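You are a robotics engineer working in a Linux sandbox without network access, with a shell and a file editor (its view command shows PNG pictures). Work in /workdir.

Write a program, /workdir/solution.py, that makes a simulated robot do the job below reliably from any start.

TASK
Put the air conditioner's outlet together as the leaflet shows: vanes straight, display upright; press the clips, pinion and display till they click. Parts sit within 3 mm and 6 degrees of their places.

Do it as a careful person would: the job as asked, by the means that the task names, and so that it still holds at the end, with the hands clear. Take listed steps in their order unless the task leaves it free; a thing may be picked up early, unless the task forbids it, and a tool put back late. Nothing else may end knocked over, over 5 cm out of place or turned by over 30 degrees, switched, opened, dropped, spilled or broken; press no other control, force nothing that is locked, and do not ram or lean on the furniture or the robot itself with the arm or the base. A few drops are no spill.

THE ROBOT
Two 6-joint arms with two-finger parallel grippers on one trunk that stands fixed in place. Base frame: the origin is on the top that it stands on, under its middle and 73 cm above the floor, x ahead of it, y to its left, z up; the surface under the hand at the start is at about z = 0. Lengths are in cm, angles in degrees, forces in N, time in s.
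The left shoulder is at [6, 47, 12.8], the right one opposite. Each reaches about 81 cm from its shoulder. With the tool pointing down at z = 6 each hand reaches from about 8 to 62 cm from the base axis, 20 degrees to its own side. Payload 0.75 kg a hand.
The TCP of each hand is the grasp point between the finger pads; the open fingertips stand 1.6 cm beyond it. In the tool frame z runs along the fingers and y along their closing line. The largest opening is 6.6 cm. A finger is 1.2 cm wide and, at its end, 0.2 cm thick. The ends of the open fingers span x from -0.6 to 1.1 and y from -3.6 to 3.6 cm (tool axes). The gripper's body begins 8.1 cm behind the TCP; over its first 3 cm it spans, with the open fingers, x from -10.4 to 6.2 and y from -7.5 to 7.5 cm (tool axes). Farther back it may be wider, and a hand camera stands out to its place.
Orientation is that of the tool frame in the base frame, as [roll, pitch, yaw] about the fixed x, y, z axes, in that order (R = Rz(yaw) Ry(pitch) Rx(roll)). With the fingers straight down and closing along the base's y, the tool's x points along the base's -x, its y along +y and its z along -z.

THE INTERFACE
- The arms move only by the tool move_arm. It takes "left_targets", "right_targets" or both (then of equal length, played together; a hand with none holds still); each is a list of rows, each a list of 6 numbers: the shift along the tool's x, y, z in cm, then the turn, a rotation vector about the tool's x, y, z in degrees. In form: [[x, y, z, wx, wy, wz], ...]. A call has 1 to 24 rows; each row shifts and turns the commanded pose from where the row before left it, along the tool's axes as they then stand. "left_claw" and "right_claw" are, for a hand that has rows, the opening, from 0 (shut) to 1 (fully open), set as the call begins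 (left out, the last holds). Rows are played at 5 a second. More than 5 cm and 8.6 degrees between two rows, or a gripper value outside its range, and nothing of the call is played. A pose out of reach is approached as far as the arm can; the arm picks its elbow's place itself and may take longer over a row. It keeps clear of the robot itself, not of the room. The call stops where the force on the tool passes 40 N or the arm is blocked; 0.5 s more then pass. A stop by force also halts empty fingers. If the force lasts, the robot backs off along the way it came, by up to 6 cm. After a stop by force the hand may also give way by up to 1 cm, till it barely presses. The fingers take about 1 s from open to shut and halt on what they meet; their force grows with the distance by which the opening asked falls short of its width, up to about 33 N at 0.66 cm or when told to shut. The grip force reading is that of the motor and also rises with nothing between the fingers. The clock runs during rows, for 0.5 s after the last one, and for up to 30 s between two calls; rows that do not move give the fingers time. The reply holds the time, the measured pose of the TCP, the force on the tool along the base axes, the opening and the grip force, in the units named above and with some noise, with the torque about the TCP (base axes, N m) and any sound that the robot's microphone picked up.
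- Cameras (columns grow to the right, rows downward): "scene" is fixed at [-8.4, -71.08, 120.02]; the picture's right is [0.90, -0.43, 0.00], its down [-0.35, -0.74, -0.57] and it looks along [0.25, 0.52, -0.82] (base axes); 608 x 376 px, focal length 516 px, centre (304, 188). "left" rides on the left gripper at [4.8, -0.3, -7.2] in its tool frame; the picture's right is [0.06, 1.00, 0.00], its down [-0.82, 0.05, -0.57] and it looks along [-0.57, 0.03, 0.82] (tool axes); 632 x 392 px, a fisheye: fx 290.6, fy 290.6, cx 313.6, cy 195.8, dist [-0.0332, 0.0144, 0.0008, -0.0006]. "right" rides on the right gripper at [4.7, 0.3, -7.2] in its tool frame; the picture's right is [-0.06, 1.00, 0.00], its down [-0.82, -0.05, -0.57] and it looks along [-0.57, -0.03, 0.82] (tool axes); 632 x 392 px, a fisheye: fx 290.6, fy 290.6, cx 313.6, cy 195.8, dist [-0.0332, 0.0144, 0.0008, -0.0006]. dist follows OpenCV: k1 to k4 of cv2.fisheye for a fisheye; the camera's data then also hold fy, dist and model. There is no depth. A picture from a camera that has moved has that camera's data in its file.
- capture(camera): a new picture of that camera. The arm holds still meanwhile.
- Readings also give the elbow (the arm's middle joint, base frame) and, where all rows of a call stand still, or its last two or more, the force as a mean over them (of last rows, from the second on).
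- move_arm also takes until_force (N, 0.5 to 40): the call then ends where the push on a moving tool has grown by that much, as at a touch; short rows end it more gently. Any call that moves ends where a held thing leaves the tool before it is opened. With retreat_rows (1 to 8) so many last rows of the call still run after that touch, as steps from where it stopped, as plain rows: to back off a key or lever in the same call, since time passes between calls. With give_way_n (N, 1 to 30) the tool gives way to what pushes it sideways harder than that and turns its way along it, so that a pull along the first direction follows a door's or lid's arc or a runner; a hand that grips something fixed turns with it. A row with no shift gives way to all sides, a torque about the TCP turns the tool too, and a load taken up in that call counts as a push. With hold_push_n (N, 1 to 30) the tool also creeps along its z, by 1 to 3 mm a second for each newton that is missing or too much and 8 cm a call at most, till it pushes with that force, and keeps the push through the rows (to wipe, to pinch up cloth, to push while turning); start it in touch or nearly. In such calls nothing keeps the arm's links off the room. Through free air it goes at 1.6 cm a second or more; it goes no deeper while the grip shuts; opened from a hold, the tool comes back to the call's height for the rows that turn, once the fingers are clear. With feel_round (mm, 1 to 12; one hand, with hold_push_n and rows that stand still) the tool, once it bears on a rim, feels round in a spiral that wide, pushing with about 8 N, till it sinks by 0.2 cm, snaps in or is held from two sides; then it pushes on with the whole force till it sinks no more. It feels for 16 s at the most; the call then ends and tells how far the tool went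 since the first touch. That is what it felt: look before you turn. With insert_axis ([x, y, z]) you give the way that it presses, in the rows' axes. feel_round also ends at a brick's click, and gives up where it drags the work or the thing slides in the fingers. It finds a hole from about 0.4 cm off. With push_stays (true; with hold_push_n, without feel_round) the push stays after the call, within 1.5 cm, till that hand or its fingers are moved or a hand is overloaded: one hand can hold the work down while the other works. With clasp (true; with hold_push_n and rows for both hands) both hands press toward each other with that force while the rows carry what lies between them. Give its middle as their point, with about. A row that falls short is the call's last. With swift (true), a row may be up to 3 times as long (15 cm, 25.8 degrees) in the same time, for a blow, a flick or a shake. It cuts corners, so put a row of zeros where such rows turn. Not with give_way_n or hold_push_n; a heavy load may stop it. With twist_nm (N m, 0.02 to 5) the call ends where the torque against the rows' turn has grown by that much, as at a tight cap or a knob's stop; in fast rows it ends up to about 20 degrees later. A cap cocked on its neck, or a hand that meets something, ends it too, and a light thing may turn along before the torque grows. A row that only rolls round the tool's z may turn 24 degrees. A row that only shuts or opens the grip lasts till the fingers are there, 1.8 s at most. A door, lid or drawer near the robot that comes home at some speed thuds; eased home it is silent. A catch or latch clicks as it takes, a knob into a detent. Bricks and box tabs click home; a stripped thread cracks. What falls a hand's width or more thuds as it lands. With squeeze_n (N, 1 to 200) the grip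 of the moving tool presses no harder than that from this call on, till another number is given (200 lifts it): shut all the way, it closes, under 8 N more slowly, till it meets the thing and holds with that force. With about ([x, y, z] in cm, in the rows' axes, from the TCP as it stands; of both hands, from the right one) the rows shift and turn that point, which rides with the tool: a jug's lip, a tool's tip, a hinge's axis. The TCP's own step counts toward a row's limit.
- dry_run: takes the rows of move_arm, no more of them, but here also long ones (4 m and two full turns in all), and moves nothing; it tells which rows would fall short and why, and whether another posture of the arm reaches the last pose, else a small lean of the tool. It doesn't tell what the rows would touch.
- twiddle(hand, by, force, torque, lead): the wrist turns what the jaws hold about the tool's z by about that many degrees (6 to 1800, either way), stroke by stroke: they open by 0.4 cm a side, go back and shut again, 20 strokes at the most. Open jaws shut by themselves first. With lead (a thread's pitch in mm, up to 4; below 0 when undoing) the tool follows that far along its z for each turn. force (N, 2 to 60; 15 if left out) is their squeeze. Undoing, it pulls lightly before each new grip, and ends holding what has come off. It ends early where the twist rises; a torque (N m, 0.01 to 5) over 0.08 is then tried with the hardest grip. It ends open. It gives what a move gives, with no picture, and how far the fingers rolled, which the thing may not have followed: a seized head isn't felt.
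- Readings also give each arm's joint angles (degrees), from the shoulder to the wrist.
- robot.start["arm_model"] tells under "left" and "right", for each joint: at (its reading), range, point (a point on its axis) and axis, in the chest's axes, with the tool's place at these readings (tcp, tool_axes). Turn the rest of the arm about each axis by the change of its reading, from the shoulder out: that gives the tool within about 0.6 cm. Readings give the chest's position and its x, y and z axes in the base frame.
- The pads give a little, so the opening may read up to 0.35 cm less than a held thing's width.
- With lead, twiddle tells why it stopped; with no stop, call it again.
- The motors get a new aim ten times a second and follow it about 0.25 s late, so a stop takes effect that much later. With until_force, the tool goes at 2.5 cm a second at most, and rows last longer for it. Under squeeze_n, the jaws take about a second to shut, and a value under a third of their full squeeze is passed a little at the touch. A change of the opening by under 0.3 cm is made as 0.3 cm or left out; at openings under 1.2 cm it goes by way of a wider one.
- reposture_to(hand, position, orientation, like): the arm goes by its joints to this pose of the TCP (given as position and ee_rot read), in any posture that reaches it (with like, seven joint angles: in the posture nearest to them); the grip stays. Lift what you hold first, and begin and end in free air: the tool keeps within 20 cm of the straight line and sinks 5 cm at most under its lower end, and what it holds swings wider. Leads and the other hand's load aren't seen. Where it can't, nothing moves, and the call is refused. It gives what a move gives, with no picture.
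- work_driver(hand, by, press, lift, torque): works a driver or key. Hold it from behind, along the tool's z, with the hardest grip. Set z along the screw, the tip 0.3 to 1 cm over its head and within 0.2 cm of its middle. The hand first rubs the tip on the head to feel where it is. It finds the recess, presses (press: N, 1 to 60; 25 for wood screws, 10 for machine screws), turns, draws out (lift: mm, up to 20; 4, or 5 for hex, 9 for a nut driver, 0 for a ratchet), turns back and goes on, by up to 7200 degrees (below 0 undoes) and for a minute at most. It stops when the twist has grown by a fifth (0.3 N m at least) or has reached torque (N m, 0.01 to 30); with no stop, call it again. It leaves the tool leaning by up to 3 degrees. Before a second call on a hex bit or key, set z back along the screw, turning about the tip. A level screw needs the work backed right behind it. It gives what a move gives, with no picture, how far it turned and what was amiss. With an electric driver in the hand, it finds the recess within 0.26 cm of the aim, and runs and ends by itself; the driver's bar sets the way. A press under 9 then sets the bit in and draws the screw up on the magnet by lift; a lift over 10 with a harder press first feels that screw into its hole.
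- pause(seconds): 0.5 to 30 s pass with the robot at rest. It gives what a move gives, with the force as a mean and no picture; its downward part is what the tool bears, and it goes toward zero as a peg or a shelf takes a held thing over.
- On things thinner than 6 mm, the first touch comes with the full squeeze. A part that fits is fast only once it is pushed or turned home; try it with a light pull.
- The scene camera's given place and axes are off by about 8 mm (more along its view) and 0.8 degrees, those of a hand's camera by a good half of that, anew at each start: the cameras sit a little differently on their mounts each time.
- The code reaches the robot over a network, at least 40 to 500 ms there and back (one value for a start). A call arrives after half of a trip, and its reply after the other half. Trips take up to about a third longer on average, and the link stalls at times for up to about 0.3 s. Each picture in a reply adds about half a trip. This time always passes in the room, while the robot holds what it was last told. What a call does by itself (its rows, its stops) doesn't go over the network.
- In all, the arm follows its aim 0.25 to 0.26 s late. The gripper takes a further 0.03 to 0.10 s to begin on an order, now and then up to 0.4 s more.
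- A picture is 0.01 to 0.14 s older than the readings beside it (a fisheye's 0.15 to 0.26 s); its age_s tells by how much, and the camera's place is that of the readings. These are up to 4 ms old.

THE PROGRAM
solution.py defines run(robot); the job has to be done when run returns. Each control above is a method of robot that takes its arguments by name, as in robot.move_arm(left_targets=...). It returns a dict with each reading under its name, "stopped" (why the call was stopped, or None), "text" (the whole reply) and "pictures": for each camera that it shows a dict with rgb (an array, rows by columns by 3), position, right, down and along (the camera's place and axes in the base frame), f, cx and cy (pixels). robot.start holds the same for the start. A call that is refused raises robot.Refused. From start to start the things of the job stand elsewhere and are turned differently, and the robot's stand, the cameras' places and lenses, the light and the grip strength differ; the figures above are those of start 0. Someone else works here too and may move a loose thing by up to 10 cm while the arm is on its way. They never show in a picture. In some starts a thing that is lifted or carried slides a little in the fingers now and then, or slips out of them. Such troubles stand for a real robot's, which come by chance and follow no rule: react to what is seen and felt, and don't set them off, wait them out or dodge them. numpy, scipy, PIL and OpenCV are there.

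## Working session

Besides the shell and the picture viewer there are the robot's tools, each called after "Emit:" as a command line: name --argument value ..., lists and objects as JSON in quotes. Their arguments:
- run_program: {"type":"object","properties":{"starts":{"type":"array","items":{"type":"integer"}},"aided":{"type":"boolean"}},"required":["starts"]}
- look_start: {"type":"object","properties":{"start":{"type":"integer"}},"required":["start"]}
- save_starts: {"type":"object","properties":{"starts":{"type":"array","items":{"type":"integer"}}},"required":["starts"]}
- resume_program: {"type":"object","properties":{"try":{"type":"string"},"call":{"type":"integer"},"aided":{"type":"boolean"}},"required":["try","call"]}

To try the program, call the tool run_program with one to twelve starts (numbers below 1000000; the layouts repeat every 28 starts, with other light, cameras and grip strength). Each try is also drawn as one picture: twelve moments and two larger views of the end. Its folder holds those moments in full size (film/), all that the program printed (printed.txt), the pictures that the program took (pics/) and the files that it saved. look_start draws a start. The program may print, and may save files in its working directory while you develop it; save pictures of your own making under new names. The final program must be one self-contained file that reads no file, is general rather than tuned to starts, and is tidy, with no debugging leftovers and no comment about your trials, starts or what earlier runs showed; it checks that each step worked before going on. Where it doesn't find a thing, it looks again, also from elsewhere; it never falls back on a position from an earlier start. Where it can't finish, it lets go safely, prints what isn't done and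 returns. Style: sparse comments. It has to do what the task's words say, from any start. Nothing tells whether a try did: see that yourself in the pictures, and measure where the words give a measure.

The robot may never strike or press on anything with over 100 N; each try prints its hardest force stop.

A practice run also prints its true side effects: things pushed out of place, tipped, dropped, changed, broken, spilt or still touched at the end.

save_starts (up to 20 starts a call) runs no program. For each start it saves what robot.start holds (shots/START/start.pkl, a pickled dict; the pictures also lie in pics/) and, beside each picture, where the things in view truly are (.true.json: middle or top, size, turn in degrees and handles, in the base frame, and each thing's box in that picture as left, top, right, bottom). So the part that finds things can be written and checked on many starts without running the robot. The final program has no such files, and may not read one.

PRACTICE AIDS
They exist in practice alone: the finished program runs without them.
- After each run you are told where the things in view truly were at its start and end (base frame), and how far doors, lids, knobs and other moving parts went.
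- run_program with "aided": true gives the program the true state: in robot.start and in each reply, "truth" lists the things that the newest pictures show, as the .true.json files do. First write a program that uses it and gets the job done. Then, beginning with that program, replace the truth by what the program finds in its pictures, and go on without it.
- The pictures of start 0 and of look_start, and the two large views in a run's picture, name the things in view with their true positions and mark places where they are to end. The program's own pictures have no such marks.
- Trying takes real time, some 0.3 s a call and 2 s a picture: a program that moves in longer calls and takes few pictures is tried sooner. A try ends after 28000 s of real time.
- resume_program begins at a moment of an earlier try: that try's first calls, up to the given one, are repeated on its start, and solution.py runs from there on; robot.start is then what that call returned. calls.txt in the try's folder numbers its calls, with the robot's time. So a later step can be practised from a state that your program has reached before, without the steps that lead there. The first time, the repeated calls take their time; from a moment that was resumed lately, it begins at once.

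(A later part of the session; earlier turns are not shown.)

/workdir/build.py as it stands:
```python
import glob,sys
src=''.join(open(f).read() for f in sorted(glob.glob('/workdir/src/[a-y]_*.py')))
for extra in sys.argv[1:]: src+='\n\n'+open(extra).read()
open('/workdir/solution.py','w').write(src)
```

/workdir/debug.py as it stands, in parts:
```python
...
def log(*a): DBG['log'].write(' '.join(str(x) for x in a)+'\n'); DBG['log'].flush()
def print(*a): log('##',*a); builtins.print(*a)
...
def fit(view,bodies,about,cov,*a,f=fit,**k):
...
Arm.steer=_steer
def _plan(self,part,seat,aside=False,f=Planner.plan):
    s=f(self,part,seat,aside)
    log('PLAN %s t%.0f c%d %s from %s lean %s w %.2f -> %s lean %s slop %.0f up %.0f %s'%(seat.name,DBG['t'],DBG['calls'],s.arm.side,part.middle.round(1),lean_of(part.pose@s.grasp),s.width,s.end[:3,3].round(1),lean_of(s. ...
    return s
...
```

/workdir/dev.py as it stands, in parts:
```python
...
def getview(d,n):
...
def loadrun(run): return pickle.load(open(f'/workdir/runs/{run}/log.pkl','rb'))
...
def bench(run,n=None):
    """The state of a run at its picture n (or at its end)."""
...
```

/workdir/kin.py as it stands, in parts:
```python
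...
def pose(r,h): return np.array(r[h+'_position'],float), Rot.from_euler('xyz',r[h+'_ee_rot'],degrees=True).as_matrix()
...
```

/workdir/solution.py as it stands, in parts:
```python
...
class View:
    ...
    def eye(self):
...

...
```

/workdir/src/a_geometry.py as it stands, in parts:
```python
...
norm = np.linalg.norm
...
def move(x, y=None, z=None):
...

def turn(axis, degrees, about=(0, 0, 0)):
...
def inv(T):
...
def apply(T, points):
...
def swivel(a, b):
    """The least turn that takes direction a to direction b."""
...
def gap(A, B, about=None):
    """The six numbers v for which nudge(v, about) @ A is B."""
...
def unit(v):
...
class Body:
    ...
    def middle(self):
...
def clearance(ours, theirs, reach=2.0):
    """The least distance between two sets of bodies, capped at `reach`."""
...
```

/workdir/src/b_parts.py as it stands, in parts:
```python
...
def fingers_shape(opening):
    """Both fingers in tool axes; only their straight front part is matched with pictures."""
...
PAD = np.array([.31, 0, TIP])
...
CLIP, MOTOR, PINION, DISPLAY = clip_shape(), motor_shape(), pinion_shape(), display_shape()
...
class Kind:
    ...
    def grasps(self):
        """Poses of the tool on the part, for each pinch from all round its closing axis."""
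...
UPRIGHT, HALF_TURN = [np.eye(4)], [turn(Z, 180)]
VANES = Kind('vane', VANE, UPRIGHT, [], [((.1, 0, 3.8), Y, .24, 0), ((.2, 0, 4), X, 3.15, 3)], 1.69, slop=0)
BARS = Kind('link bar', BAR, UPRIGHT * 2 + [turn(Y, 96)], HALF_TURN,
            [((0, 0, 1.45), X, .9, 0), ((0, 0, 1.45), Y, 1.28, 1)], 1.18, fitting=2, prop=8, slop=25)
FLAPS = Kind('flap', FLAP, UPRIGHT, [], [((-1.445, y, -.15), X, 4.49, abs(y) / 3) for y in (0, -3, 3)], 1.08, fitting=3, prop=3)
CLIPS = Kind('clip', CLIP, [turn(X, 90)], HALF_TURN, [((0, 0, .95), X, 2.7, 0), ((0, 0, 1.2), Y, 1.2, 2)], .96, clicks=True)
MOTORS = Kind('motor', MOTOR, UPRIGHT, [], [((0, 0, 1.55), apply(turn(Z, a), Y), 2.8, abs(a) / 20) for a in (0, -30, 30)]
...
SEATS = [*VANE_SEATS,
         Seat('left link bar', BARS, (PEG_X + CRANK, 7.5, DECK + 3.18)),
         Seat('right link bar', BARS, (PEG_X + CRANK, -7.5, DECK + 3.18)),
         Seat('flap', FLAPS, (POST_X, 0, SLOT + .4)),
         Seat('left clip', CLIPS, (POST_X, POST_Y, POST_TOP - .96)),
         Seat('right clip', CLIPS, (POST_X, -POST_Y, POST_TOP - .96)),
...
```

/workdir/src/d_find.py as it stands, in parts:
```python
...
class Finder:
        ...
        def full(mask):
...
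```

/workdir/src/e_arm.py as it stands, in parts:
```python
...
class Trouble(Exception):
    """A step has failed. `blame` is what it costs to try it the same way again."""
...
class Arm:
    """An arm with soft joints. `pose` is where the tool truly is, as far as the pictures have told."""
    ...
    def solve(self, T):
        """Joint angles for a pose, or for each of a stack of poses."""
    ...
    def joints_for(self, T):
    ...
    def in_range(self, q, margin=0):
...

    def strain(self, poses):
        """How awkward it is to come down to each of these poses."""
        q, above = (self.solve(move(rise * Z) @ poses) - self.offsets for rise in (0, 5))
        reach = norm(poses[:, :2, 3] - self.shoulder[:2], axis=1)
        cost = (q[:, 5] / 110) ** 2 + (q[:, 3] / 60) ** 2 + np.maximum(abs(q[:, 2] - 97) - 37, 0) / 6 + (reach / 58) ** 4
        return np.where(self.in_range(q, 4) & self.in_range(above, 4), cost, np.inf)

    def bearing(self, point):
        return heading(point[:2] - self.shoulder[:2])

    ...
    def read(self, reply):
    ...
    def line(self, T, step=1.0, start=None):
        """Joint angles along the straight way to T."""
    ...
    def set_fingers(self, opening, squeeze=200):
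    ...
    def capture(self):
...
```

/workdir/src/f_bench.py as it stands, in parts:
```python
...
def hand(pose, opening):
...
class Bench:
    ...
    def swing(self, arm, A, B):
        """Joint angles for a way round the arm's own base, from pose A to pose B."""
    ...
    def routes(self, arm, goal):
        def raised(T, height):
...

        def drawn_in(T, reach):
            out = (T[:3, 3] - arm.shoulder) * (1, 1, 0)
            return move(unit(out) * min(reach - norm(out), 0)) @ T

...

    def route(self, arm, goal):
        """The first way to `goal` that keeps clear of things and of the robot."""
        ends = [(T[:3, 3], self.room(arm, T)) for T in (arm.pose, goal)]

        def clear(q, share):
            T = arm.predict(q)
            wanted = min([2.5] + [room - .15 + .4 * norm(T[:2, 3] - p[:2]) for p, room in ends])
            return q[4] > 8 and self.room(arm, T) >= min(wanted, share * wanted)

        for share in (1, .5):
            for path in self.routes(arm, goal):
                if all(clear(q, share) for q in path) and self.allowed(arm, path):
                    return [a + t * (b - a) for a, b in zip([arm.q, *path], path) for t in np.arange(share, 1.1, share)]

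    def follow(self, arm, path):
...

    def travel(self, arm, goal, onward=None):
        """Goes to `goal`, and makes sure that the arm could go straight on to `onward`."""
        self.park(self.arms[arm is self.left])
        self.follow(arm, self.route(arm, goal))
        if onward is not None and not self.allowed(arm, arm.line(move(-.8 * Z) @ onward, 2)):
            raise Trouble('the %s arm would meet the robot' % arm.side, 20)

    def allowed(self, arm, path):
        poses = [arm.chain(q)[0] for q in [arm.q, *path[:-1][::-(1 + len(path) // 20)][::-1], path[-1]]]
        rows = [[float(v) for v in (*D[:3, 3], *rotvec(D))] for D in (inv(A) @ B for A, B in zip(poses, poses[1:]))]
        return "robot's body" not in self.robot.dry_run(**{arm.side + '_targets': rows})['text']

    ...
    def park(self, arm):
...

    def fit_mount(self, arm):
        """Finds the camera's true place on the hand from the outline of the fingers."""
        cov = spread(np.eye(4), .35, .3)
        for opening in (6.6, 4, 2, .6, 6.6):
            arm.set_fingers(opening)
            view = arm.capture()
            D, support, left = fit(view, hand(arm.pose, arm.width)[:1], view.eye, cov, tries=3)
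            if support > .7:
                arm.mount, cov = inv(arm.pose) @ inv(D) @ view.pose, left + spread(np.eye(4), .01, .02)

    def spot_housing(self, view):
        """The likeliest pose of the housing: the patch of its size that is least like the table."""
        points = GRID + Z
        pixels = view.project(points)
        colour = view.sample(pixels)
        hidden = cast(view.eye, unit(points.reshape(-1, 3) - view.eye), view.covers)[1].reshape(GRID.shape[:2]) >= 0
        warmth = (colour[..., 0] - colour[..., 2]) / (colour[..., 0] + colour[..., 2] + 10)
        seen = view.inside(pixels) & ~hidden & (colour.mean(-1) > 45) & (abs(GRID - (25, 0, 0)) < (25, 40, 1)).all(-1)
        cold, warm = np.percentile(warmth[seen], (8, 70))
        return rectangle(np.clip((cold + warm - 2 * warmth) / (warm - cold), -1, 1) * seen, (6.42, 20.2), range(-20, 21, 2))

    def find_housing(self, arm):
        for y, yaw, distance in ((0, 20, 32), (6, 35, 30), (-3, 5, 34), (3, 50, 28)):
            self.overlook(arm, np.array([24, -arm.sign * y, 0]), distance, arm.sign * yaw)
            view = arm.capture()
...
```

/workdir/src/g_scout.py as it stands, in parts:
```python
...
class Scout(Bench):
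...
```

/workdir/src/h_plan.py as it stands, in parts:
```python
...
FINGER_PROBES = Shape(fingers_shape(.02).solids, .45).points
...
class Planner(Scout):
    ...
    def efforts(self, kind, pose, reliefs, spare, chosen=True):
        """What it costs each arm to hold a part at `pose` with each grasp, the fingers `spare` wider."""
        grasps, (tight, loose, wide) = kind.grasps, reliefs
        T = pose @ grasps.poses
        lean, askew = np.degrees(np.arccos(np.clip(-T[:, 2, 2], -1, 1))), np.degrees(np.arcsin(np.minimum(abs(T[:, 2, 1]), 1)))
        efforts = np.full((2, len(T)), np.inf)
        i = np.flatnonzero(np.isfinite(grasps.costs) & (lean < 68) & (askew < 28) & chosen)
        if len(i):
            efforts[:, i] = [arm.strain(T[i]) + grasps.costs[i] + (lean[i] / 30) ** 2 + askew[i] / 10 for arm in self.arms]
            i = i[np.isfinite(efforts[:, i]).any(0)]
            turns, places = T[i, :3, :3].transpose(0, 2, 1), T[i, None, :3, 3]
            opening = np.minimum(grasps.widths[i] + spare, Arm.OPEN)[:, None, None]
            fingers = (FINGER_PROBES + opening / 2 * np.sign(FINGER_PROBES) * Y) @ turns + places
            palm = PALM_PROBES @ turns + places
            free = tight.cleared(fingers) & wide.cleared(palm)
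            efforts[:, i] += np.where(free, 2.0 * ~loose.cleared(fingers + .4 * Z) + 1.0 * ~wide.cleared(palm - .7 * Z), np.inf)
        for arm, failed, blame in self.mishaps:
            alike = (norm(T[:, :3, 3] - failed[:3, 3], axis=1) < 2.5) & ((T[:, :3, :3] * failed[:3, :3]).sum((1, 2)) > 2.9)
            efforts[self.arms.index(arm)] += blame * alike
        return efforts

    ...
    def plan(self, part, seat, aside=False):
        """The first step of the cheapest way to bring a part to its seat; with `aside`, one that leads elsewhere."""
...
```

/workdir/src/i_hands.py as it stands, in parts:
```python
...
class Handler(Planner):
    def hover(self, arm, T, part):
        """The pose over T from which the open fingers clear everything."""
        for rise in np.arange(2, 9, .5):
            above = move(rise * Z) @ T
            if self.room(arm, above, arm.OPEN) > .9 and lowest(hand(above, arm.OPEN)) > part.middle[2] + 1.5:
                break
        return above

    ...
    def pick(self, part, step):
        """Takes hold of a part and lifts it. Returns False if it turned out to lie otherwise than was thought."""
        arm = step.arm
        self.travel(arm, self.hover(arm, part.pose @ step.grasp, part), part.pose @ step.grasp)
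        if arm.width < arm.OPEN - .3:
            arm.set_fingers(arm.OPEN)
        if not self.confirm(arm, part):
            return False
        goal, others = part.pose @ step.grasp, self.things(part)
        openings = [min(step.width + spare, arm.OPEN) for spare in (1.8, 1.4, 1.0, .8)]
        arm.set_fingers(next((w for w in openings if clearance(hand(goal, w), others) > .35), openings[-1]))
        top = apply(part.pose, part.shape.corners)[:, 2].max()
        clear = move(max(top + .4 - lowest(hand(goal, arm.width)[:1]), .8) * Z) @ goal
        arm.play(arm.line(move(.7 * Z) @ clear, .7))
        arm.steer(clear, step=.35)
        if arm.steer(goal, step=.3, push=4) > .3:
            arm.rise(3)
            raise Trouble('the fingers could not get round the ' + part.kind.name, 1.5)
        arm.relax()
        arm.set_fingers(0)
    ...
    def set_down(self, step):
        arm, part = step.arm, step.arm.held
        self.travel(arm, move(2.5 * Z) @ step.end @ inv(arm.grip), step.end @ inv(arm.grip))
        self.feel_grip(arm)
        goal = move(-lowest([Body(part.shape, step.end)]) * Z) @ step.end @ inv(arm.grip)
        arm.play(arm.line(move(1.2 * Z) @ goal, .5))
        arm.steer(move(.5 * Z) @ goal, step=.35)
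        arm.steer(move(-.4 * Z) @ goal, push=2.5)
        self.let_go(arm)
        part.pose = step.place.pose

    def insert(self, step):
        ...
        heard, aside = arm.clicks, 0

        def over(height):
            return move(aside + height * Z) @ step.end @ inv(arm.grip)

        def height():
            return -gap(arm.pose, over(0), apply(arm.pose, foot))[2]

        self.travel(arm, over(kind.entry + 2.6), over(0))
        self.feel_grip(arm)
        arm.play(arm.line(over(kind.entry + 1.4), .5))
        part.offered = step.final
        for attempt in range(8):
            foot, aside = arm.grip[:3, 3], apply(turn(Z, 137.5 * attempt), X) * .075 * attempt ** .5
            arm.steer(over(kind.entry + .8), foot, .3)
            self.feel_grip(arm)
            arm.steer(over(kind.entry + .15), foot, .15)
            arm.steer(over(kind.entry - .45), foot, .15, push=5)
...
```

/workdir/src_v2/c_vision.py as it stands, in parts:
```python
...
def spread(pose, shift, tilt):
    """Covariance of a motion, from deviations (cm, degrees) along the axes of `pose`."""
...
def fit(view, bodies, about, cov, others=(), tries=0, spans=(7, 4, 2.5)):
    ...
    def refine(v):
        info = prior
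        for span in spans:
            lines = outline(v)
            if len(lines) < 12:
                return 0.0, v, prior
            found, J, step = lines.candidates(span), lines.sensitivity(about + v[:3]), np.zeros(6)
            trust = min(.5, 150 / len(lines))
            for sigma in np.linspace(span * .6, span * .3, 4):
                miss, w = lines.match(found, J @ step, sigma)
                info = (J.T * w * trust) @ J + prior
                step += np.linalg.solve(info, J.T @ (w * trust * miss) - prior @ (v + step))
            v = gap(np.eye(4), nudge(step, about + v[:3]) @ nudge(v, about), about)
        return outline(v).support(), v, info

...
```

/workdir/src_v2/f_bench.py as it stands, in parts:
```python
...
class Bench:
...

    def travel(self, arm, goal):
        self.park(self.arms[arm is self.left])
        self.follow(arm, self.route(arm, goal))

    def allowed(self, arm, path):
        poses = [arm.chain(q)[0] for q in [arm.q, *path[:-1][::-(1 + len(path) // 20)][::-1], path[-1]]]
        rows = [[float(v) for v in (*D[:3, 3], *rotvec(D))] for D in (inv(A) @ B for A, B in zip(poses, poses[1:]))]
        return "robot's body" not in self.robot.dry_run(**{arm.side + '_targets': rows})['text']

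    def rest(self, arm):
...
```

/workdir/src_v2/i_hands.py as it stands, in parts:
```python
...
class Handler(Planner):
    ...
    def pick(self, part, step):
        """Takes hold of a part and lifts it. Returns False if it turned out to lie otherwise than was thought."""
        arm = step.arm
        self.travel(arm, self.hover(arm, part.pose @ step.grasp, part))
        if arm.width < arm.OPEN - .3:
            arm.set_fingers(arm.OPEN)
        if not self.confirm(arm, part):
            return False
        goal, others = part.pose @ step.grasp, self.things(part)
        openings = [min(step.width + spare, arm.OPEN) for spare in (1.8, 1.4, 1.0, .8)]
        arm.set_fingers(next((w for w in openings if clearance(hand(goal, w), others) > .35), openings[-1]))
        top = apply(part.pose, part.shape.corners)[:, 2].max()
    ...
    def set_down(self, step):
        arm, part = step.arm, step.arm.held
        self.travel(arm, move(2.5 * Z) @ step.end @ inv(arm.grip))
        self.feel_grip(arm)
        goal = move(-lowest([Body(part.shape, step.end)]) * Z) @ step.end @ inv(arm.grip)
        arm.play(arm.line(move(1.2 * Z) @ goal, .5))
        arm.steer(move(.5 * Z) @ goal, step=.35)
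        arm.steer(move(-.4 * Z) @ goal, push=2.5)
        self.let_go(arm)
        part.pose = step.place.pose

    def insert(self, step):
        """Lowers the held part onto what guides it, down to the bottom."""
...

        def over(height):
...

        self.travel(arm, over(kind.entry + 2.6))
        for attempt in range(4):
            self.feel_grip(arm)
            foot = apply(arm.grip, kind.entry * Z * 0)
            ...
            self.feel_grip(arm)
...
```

View /workdir/tmp/m.png

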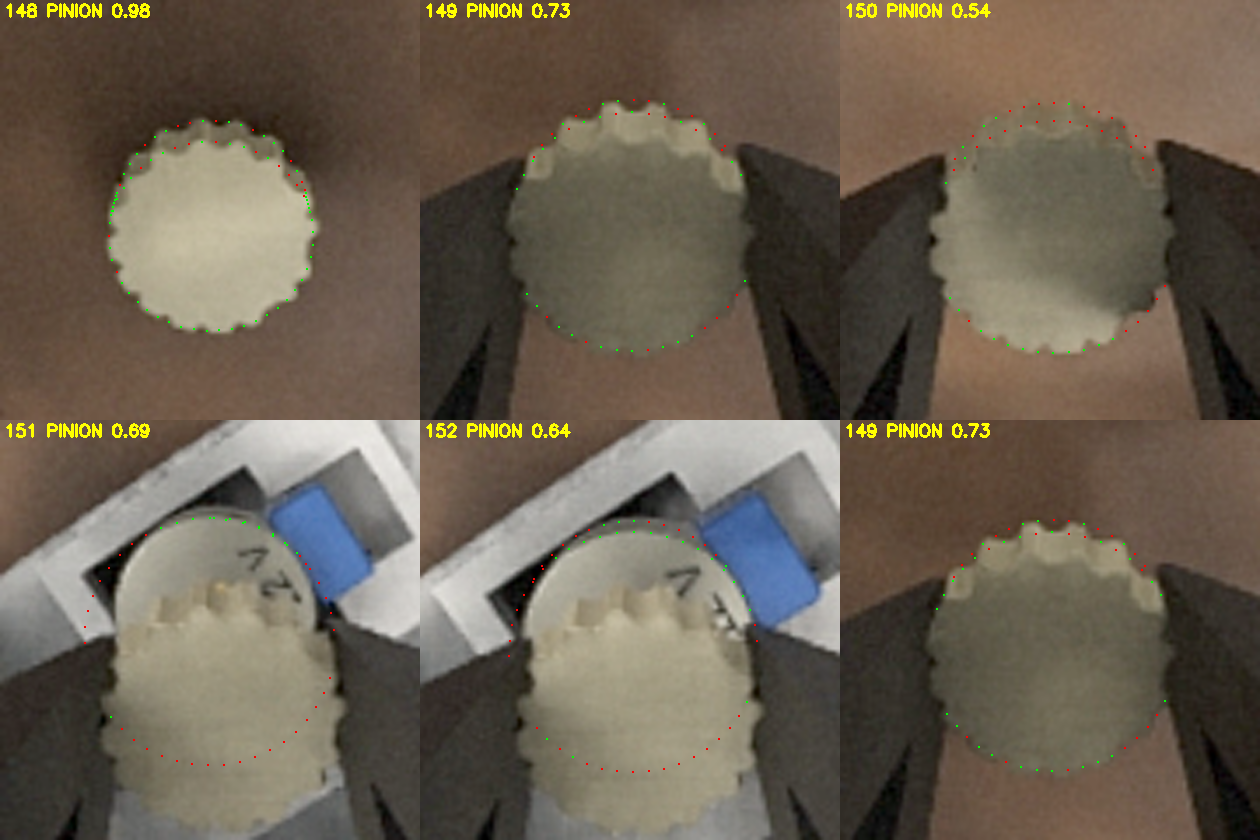

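```bash
cd /workdir; export OMP_NUM_THREADS=1 OPENBLAS_NUM_THREADS=1; cp -r src src_v3; cat > ed.py <<'E'
def sub(f,a,b):
    f='/workdir/'+(f if '.' in f else __import__('glob').glob('src/'+f+'_*.py',root_dir='/workdir')[0]); s=open(f).read(); assert s.count(a)==1,(f,s.count(a),a); open(f,'w').write(s.replace(a,b))
def between(f,a,b,new):
    f='/workdir/'+(f if '.' in f else __import__('glob').glob('src/'+f+'_*.py',root_dir='/workdir')[0]); s=open(f).read(); assert s.count(a)==1,(f,s.count(a),a); i=s.index(a); j=s.index(b,i+1) if b else len(s); open(f,'w').write(s[:i]+new+s[j:])
E
python3 - <<'E'
from ed import *
sub('c',"trust = min(.5, 150 / len(lines))","trust = min(.5, 150 / len(lines)) * (1.2 / lines.leeway) ** 2")
between('f',"    def fit_mount","    def spot_housing",'''    def fit_mount(self, arm):
        """Finds the camera's true place on the hand from the outline of the fingers at several openings."""
        def explain(shots):
            mount, cov, supports = arm.mount, spread(np.eye(4), .45, .35), []
            for view, fingers in shots:
                view.pose = arm.pose @ mount
                D, support, left = fit(view, [Body(fingers, arm.pose)], view.eye, cov, tries=0 if supports else 4)
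                mount, cov = inv(arm.pose) @ inv(D) @ view.pose, left + spread(np.eye(4), .01, .02)
                supports.append(support)
            return np.mean(supports), mount

        for least in (.87, .8, .7):
            shots = []
            for opening in (4, 2, .6, arm.OPEN):
                arm.set_fingers(opening)
                shots.append((arm.capture(), fingers_shape(round(arm.width, 2))))
            support, mount = max((explain(shots[i:] + shots[:i]) for i in range(4)), key=lambda r: r[0])
            if support > least:
                arm.mount = mount
                return
            self.travel(arm, turn(Z, -20 * arm.sign, arm.shoulder) @ arm.pose)
        raise Trouble('the %s camera could not be calibrated' % arm.side)

''')
sub('e',"    def bearing(self, point):",'''    def leeway(self, poses, opening):
        """About how far the hand is from the zone round its base that the robot does not let it enter."""
        gaps = []
        for (z, radius, moves), side in product(((0, 12.1, 1), (-6.5, 14.9, 1), (-14.6, 19, 0)), (-1, 1)):
            y = side * (.3 + moves * np.asarray(opening)[..., None] / 2)
            p = poses[..., :3, 3] + z * poses[..., :3, 2] + y * poses[..., :3, 1] - (*self.shoulder[:2], 4.1)
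            gaps.append(norm(np.maximum(p, (-np.inf, -np.inf, 0)), axis=-1) - radius)
        return np.min(gaps, 0)

    def outward(self, T):
        return unit((T[:3, 3] - self.shoulder) * (1, 1, 0))

    def bearing(self, point):''')
between('e',"    def strain(","    def leeway",'''    def strain(self, poses, opening):
        """How awkward it is to come down to each of these poses."""
        q, above = (self.solve(move(rise * Z) @ poses) - self.offsets for rise in (0, 5))
        reach, leeway = norm(poses[:, :2, 3] - self.shoulder[:2], axis=1), self.leeway(poses, opening)
        cost = (q[:, 5] / 110) ** 2 + (q[:, 3] / 60) ** 2 + np.maximum(abs(q[:, 2] - 97) - 37, 0) / 6 + (reach / 58) ** 4
        cost += 5 * np.maximum(1.3 - leeway, 0) ** 2
        return np.where(self.in_range(q, 4) & self.in_range(above, 4) & (leeway > -1.2), cost, np.inf)

''')
sub('h',"""            efforts[:, i] = [arm.strain(T[i]) + grasps.costs[i] + (lean[i] / 30) ** 2 + askew[i] / 10 for arm in self.arms]
""","""            efforts[:, i] = [arm.strain(T[i], openings[i]) for arm in self.arms]
            efforts[:, i] += grasps.costs[i] + (lean[i] / 30) ** 2 + askew[i] / 10
""")
sub('h',"        efforts = np.full((2, len(T)), np.inf)\n","        efforts, openings = np.full((2, len(T)), np.inf), np.minimum(grasps.widths + spare, Arm.OPEN)\n")
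sub('h',"""            opening = np.minimum(grasps.widths[i] + spare, Arm.OPEN)[:, None, None]
            fingers = (FINGER_PROBES + opening / 2 *""","""            fingers = (FINGER_PROBES + openings[i, None, None] / 2 *""")
between('f',"        def drawn_in(T, reach):","    def route(self",'''        def drawn(T, reach):
            now = norm(T[:2, 3] - arm.shoulder[:2])
            return move(arm.outward(T) * (np.clip(now, 0 if reach > 90 else 23, reach) - now)) @ T

        yield self.swing(arm, arm.pose, goal)
        for reach in (99, 42, 30):
            for height in (5.5, 9.5, 13):
                A, B = raised(arm.pose, height), raised(goal, height)
                stops = [A, drawn(A, reach), drawn(B, reach), B]
                legs = [self.swing(arm, a, b) for a, b in zip(stops, stops[1:]) if norm(a - b) > .01]
                yield arm.line(A, 2) + sum(legs, []) + arm.line(goal, 1.5, B)

''')
between('f',"    def travel(self","    def allowed",'''    def travel(self, arm, goal):
        self.park(self.arms[arm is self.left])
        self.follow(arm, self.route(arm, goal))

    def check_descent(self, arm, goal):
        if not self.allowed(arm, arm.line(move(1.5 * Z) @ goal, 2) + [arm.joints_for(move(-.8 * Z) @ goal)]):
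            raise Trouble('the %s arm would meet the robot' % arm.side, 20)

''')
sub('i',"""            above = move(rise * Z) @ T
            if self.room""","""            above = move(rise * Z) @ T
            above = move(max(1.5 - arm.leeway(above, arm.OPEN), 0) * arm.outward(T)) @ above
            if self.room""")
sub('i',"self.travel(arm, self.hover(arm, part.pose @ step.grasp, part), part.pose @ step.grasp)","self.travel(arm, self.hover(arm, part.pose @ step.grasp, part))")
sub('i',"""        arm.set_fingers(next((w for w in openings if clearance(hand(goal, w), others) > .35), openings[-1]))
""","""        roomy = [w for w in openings if clearance(hand(goal, w), others) > .35 and arm.leeway(goal, w) > 1]
        arm.set_fingers(max(roomy, default=openings[-1]))
        self.check_descent(arm, goal)
""")
sub('i',"""        self.travel(arm, move(2.5 * Z) @ step.end @ inv(arm.grip), step.end @ inv(arm.grip))
""","""        self.travel(arm, move(2.5 * Z) @ step.end @ inv(arm.grip))
        self.check_descent(arm, step.end @ inv(arm.grip))
""")
sub('i',"""        self.travel(arm, over(kind.entry + 2.6), over(0))
""","""        self.travel(arm, over(kind.entry + 2.6))
        self.check_descent(arm, over(0))
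""")
sub('b',"[((.1, 0, 3.8), Y, .24, 0), ((.2, 0, 4), X, 3.15, 3)], 1.69, slop=0)","\n             [((.1, 0, 3.8), Y, .24, 0), ((.2, 0, 4), X, 3.15, 3), ((0, 0, 2.6), Z, 5.2, 5)], 1.69, slop=0)")
sub('b',"UPRIGHT, [], \n","UPRIGHT, [],\n")
sub('b',"HALF_TURN, [((0, 0, .95), X, 2.7, 0), ((0, 0, 1.2), Y, 1.2, 2)], .96, clicks=True)","HALF_TURN,\n             [((0, 0, .95), X, 2.7, 0), ((0, 0, 1.2), Y, 1.2, 2)] + [((x, 0, .75), Z, 1.5, 4) for x in (-1.18, 1.18)],\n             .96, clicks=True)")
sub('debug.py',"def _plan(","""def _ft(self,view,f=Scout.follow_tray):
    T=self.tray.pose; f(self,view); log('     tray %.2f'%view.fits[-1][2],gap(T,self.tray.pose,self.tray.middle))
Scout.follow_tray=_ft
def _plan(""")
E
cat > tmp/t.py <<'E'
exec(open('/workdir/dev.py').read())
def lean_of(T): return round(float(np.degrees(np.arctan2(-T[2, 0], -T[2, 2])))), round(float(np.degrees(np.arcsin(np.clip(abs(T[2, 1]), 0, 1)))))
b,d=bench('023_start35')
clip=[p for p in b.parts if p.kind is CLIPS and p.middle[1]<-40][0]; P0=clip.pose
for yaw in range(0,180,15):
    clip.pose=turn(Z,yaw,apply(P0,CLIP.centre))@P0; out=[]
    try:
        for k in range(4):
            s=b.plan(clip,SEATS[12]); out.append('%s w%.1f lean %s lee %.1f -> %s'%(s.arm.side[0],s.width,lean_of(clip.pose@s.grasp),s.arm.leeway(clip.pose@s.grasp,s.width+.8),s.end[:3,3].round(0))); clip.pose=s.place.pose
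            if s.final: break
    except Trouble as e: out.append(e)
    print(yaw,*out,sep=' | ')
# pinion in hand
for run in ('021_start0','021_start9','021_start21','023_start29','023_start38'):
    d=loadrun(run)
    ns=[l['n'] for l in d['views'] if l['width']<2.2 and any(f[0]=='PINION' for f in l['fits'])]; n=ns[0]
    v=getview(d,n); T=[f for f in d['views'][n-1]['fits'] if f[0]=='PINION'][0]; T=d['views'][n-1]['pose']@T[1]
    out=[]
    for n in ns[:3]:
        v=getview(d,n); f=[f for f in v.fits if f[0]=='PINION'][0]; G=inv(v.tool)@v.pose@f[1]
        if n==ns[0]:
            # undo the tilt that was fitted: the pinion stood upright when it was taken
            up=v.tool[2,:3]; G0=turn(Y,0)@G; c=apply(G,(0,0,1.25)); G0=move(c)@swivel(G[:3,2],up)@move(-c)@G
        body=Body(PINION,v.tool@G0); D,s,_=fit(v,[body],apply(v.tool,PAD),spread(v.tool,[.12,.05,.1],[1.5,3,1.5]),(),2,(6,4,2.5))
        out.append('old %.1f new %s %.2f'%(gap(G0,G)[4],gap(G0,inv(v.tool)@D@body.pose,PAD)[[0,2,4]],s))
    print(run,*out,sep=' | ')
E
python3 tmp/t.py
```

```text
0 | r w1.5 lean (-20, 0) lee 1.7 -> [ 36. -30.   1.] | r w2.7 lean (-35, 0) lee 22.4 -> [ 36. -29.   0.] | r w2.7 lean (0, 0) lee 18.2 -> [ 24. -17.   3.]
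15 | r w1.5 lean (-20, 0) lee 2.1 -> [ 36. -30.   1.] | r w2.7 lean (-35, 0) lee 22.4 -> [ 36. -29.   0.] | r w2.7 lean (0, 0) lee 18.2 -> [ 24. -17.   3.]
30 | r w1.5 lean (-20, 0) lee 1.9 -> [ 36. -30.   1.] | r w2.7 lean (-35, 0) lee 22.4 -> [ 36. -29.   0.] | r w2.7 lean (0, 0) lee 18.2 -> [ 24. -17.   3.]
45 | r w1.5 lean (-20, 0) lee 1.4 -> [ 36. -30.   1.] | r w2.7 lean (-35, 0) lee 22.4 -> [ 36. -29.   0.] | r w2.7 lean (0, 0) lee 18.2 -> [ 24. -17.   3.]
60 | r w1.5 lean (-25, 0) lee 1.2 -> [ 36. -30.   1.] | r w2.7 lean (-35, 0) lee 22.4 -> [ 36. -29.   0.] | r w2.7 lean (0, 0) lee 18.2 -> [ 24. -17.   3.]
75 | r w2.7 lean (-35, 0) lee 0.2 -> [ 37. -30.   1.] | r w2.7 lean (40, 0) lee 16.7 -> [ 36. -29.   0.] | r w2.7 lean (0, 0) lee 18.4 -> [ 24. -17.   3.]
90 | r w2.7 lean (-30, 0) lee 0.6 -> [ 35. -28.   1.] | r w2.7 lean (-35, 0) lee 21.1 -> [ 36. -29.   0.] | r w2.7 lean (0, 0) lee 18.2 -> [ 24. -17.   3.]
105 | r w2.7 lean (-30, 0) lee 1.1 -> [ 35. -28.   1.] | r w2.7 lean (-35, 0) lee 21.1 -> [ 36. -29.   0.] | r w2.7 lean (0, 0) lee 18.2 -> [ 24. -17.   3.]
120 | r w2.7 lean (-30, 0) lee 0.9 -> [ 35. -28.   1.] | r w2.7 lean (-35, 0) lee 21.1 -> [ 36. -29.   0.] | r w2.7 lean (0, 0) lee 18.2 -> [ 24. -17.   3.]
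135 | r w2.7 lean (-30, 0) lee 0.3 -> [ 35. -28.   1.] | r w2.7 lean (-35, 0) lee 21.1 -> [ 36. -29.   0.] | r w2.7 lean (0, 0) lee 18.2 -> [ 24. -17.   3.]
150 | r w1.5 lean (-35, 0) lee 1.0 -> [ 35. -29.   0.] | r w2.7 lean (-35, 0) lee 22.4 -> [ 36. -29.   0.] | r w2.7 lean (0, 0) lee 18.2 -> [ 24. -17.   3.]
165 | r w1.5 lean (-25, 0) lee 1.4 -> [ 35. -29.   1.] | r w2.7 lean (-35, 0) lee 22.4 -> [ 36. -29.   0.] | r w2.7 lean (0, 0) lee 18.2 -> [ 24. -17.   3.]
021_start0 | old -1.1 new [ 0.01 -0.   -0.44] 0.82 | old -1.0 new [-0.05 -0.02  0.38] 0.61 | old -1.0 new [ 0.01 -0.   -0.12] 0.46
021_start9 | old 0.9 new [ 0.01  0.   -0.03] 0.75 | old 1.1 new [ 0.01  0.   -0.18] 0.53 | old 1.1 new [ 0.01  0.   -0.13] 0.72
021_start21 | old 1.5 new [0.01 0.   0.12] 0.92 | old 1.7 new [ 0.03  0.01 -0.11] 0.51 | old 4.8 new [0.   0.   0.06] 0.66
023_start29 | old -0.9 new [ 0.03  0.01 -0.57] 0.52 | old -8.7 new [-0.04 -0.02  0.32] 0.54 | old -8.7 new [-0.04 -0.01  0.49] 0.53
023_start38 | old 1.8 new [0.01 0.01 0.03] 0.87 | old 1.8 new [0.01 0.   0.05] 0.61 | old 1.7 new [0.   0.   0.03] 0.75
```

```bash
cd /workdir; python3 build.py debug.py && python3 -c "import ast;ast.parse(open('solution.py').read())"
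```

```text
(no output)
```

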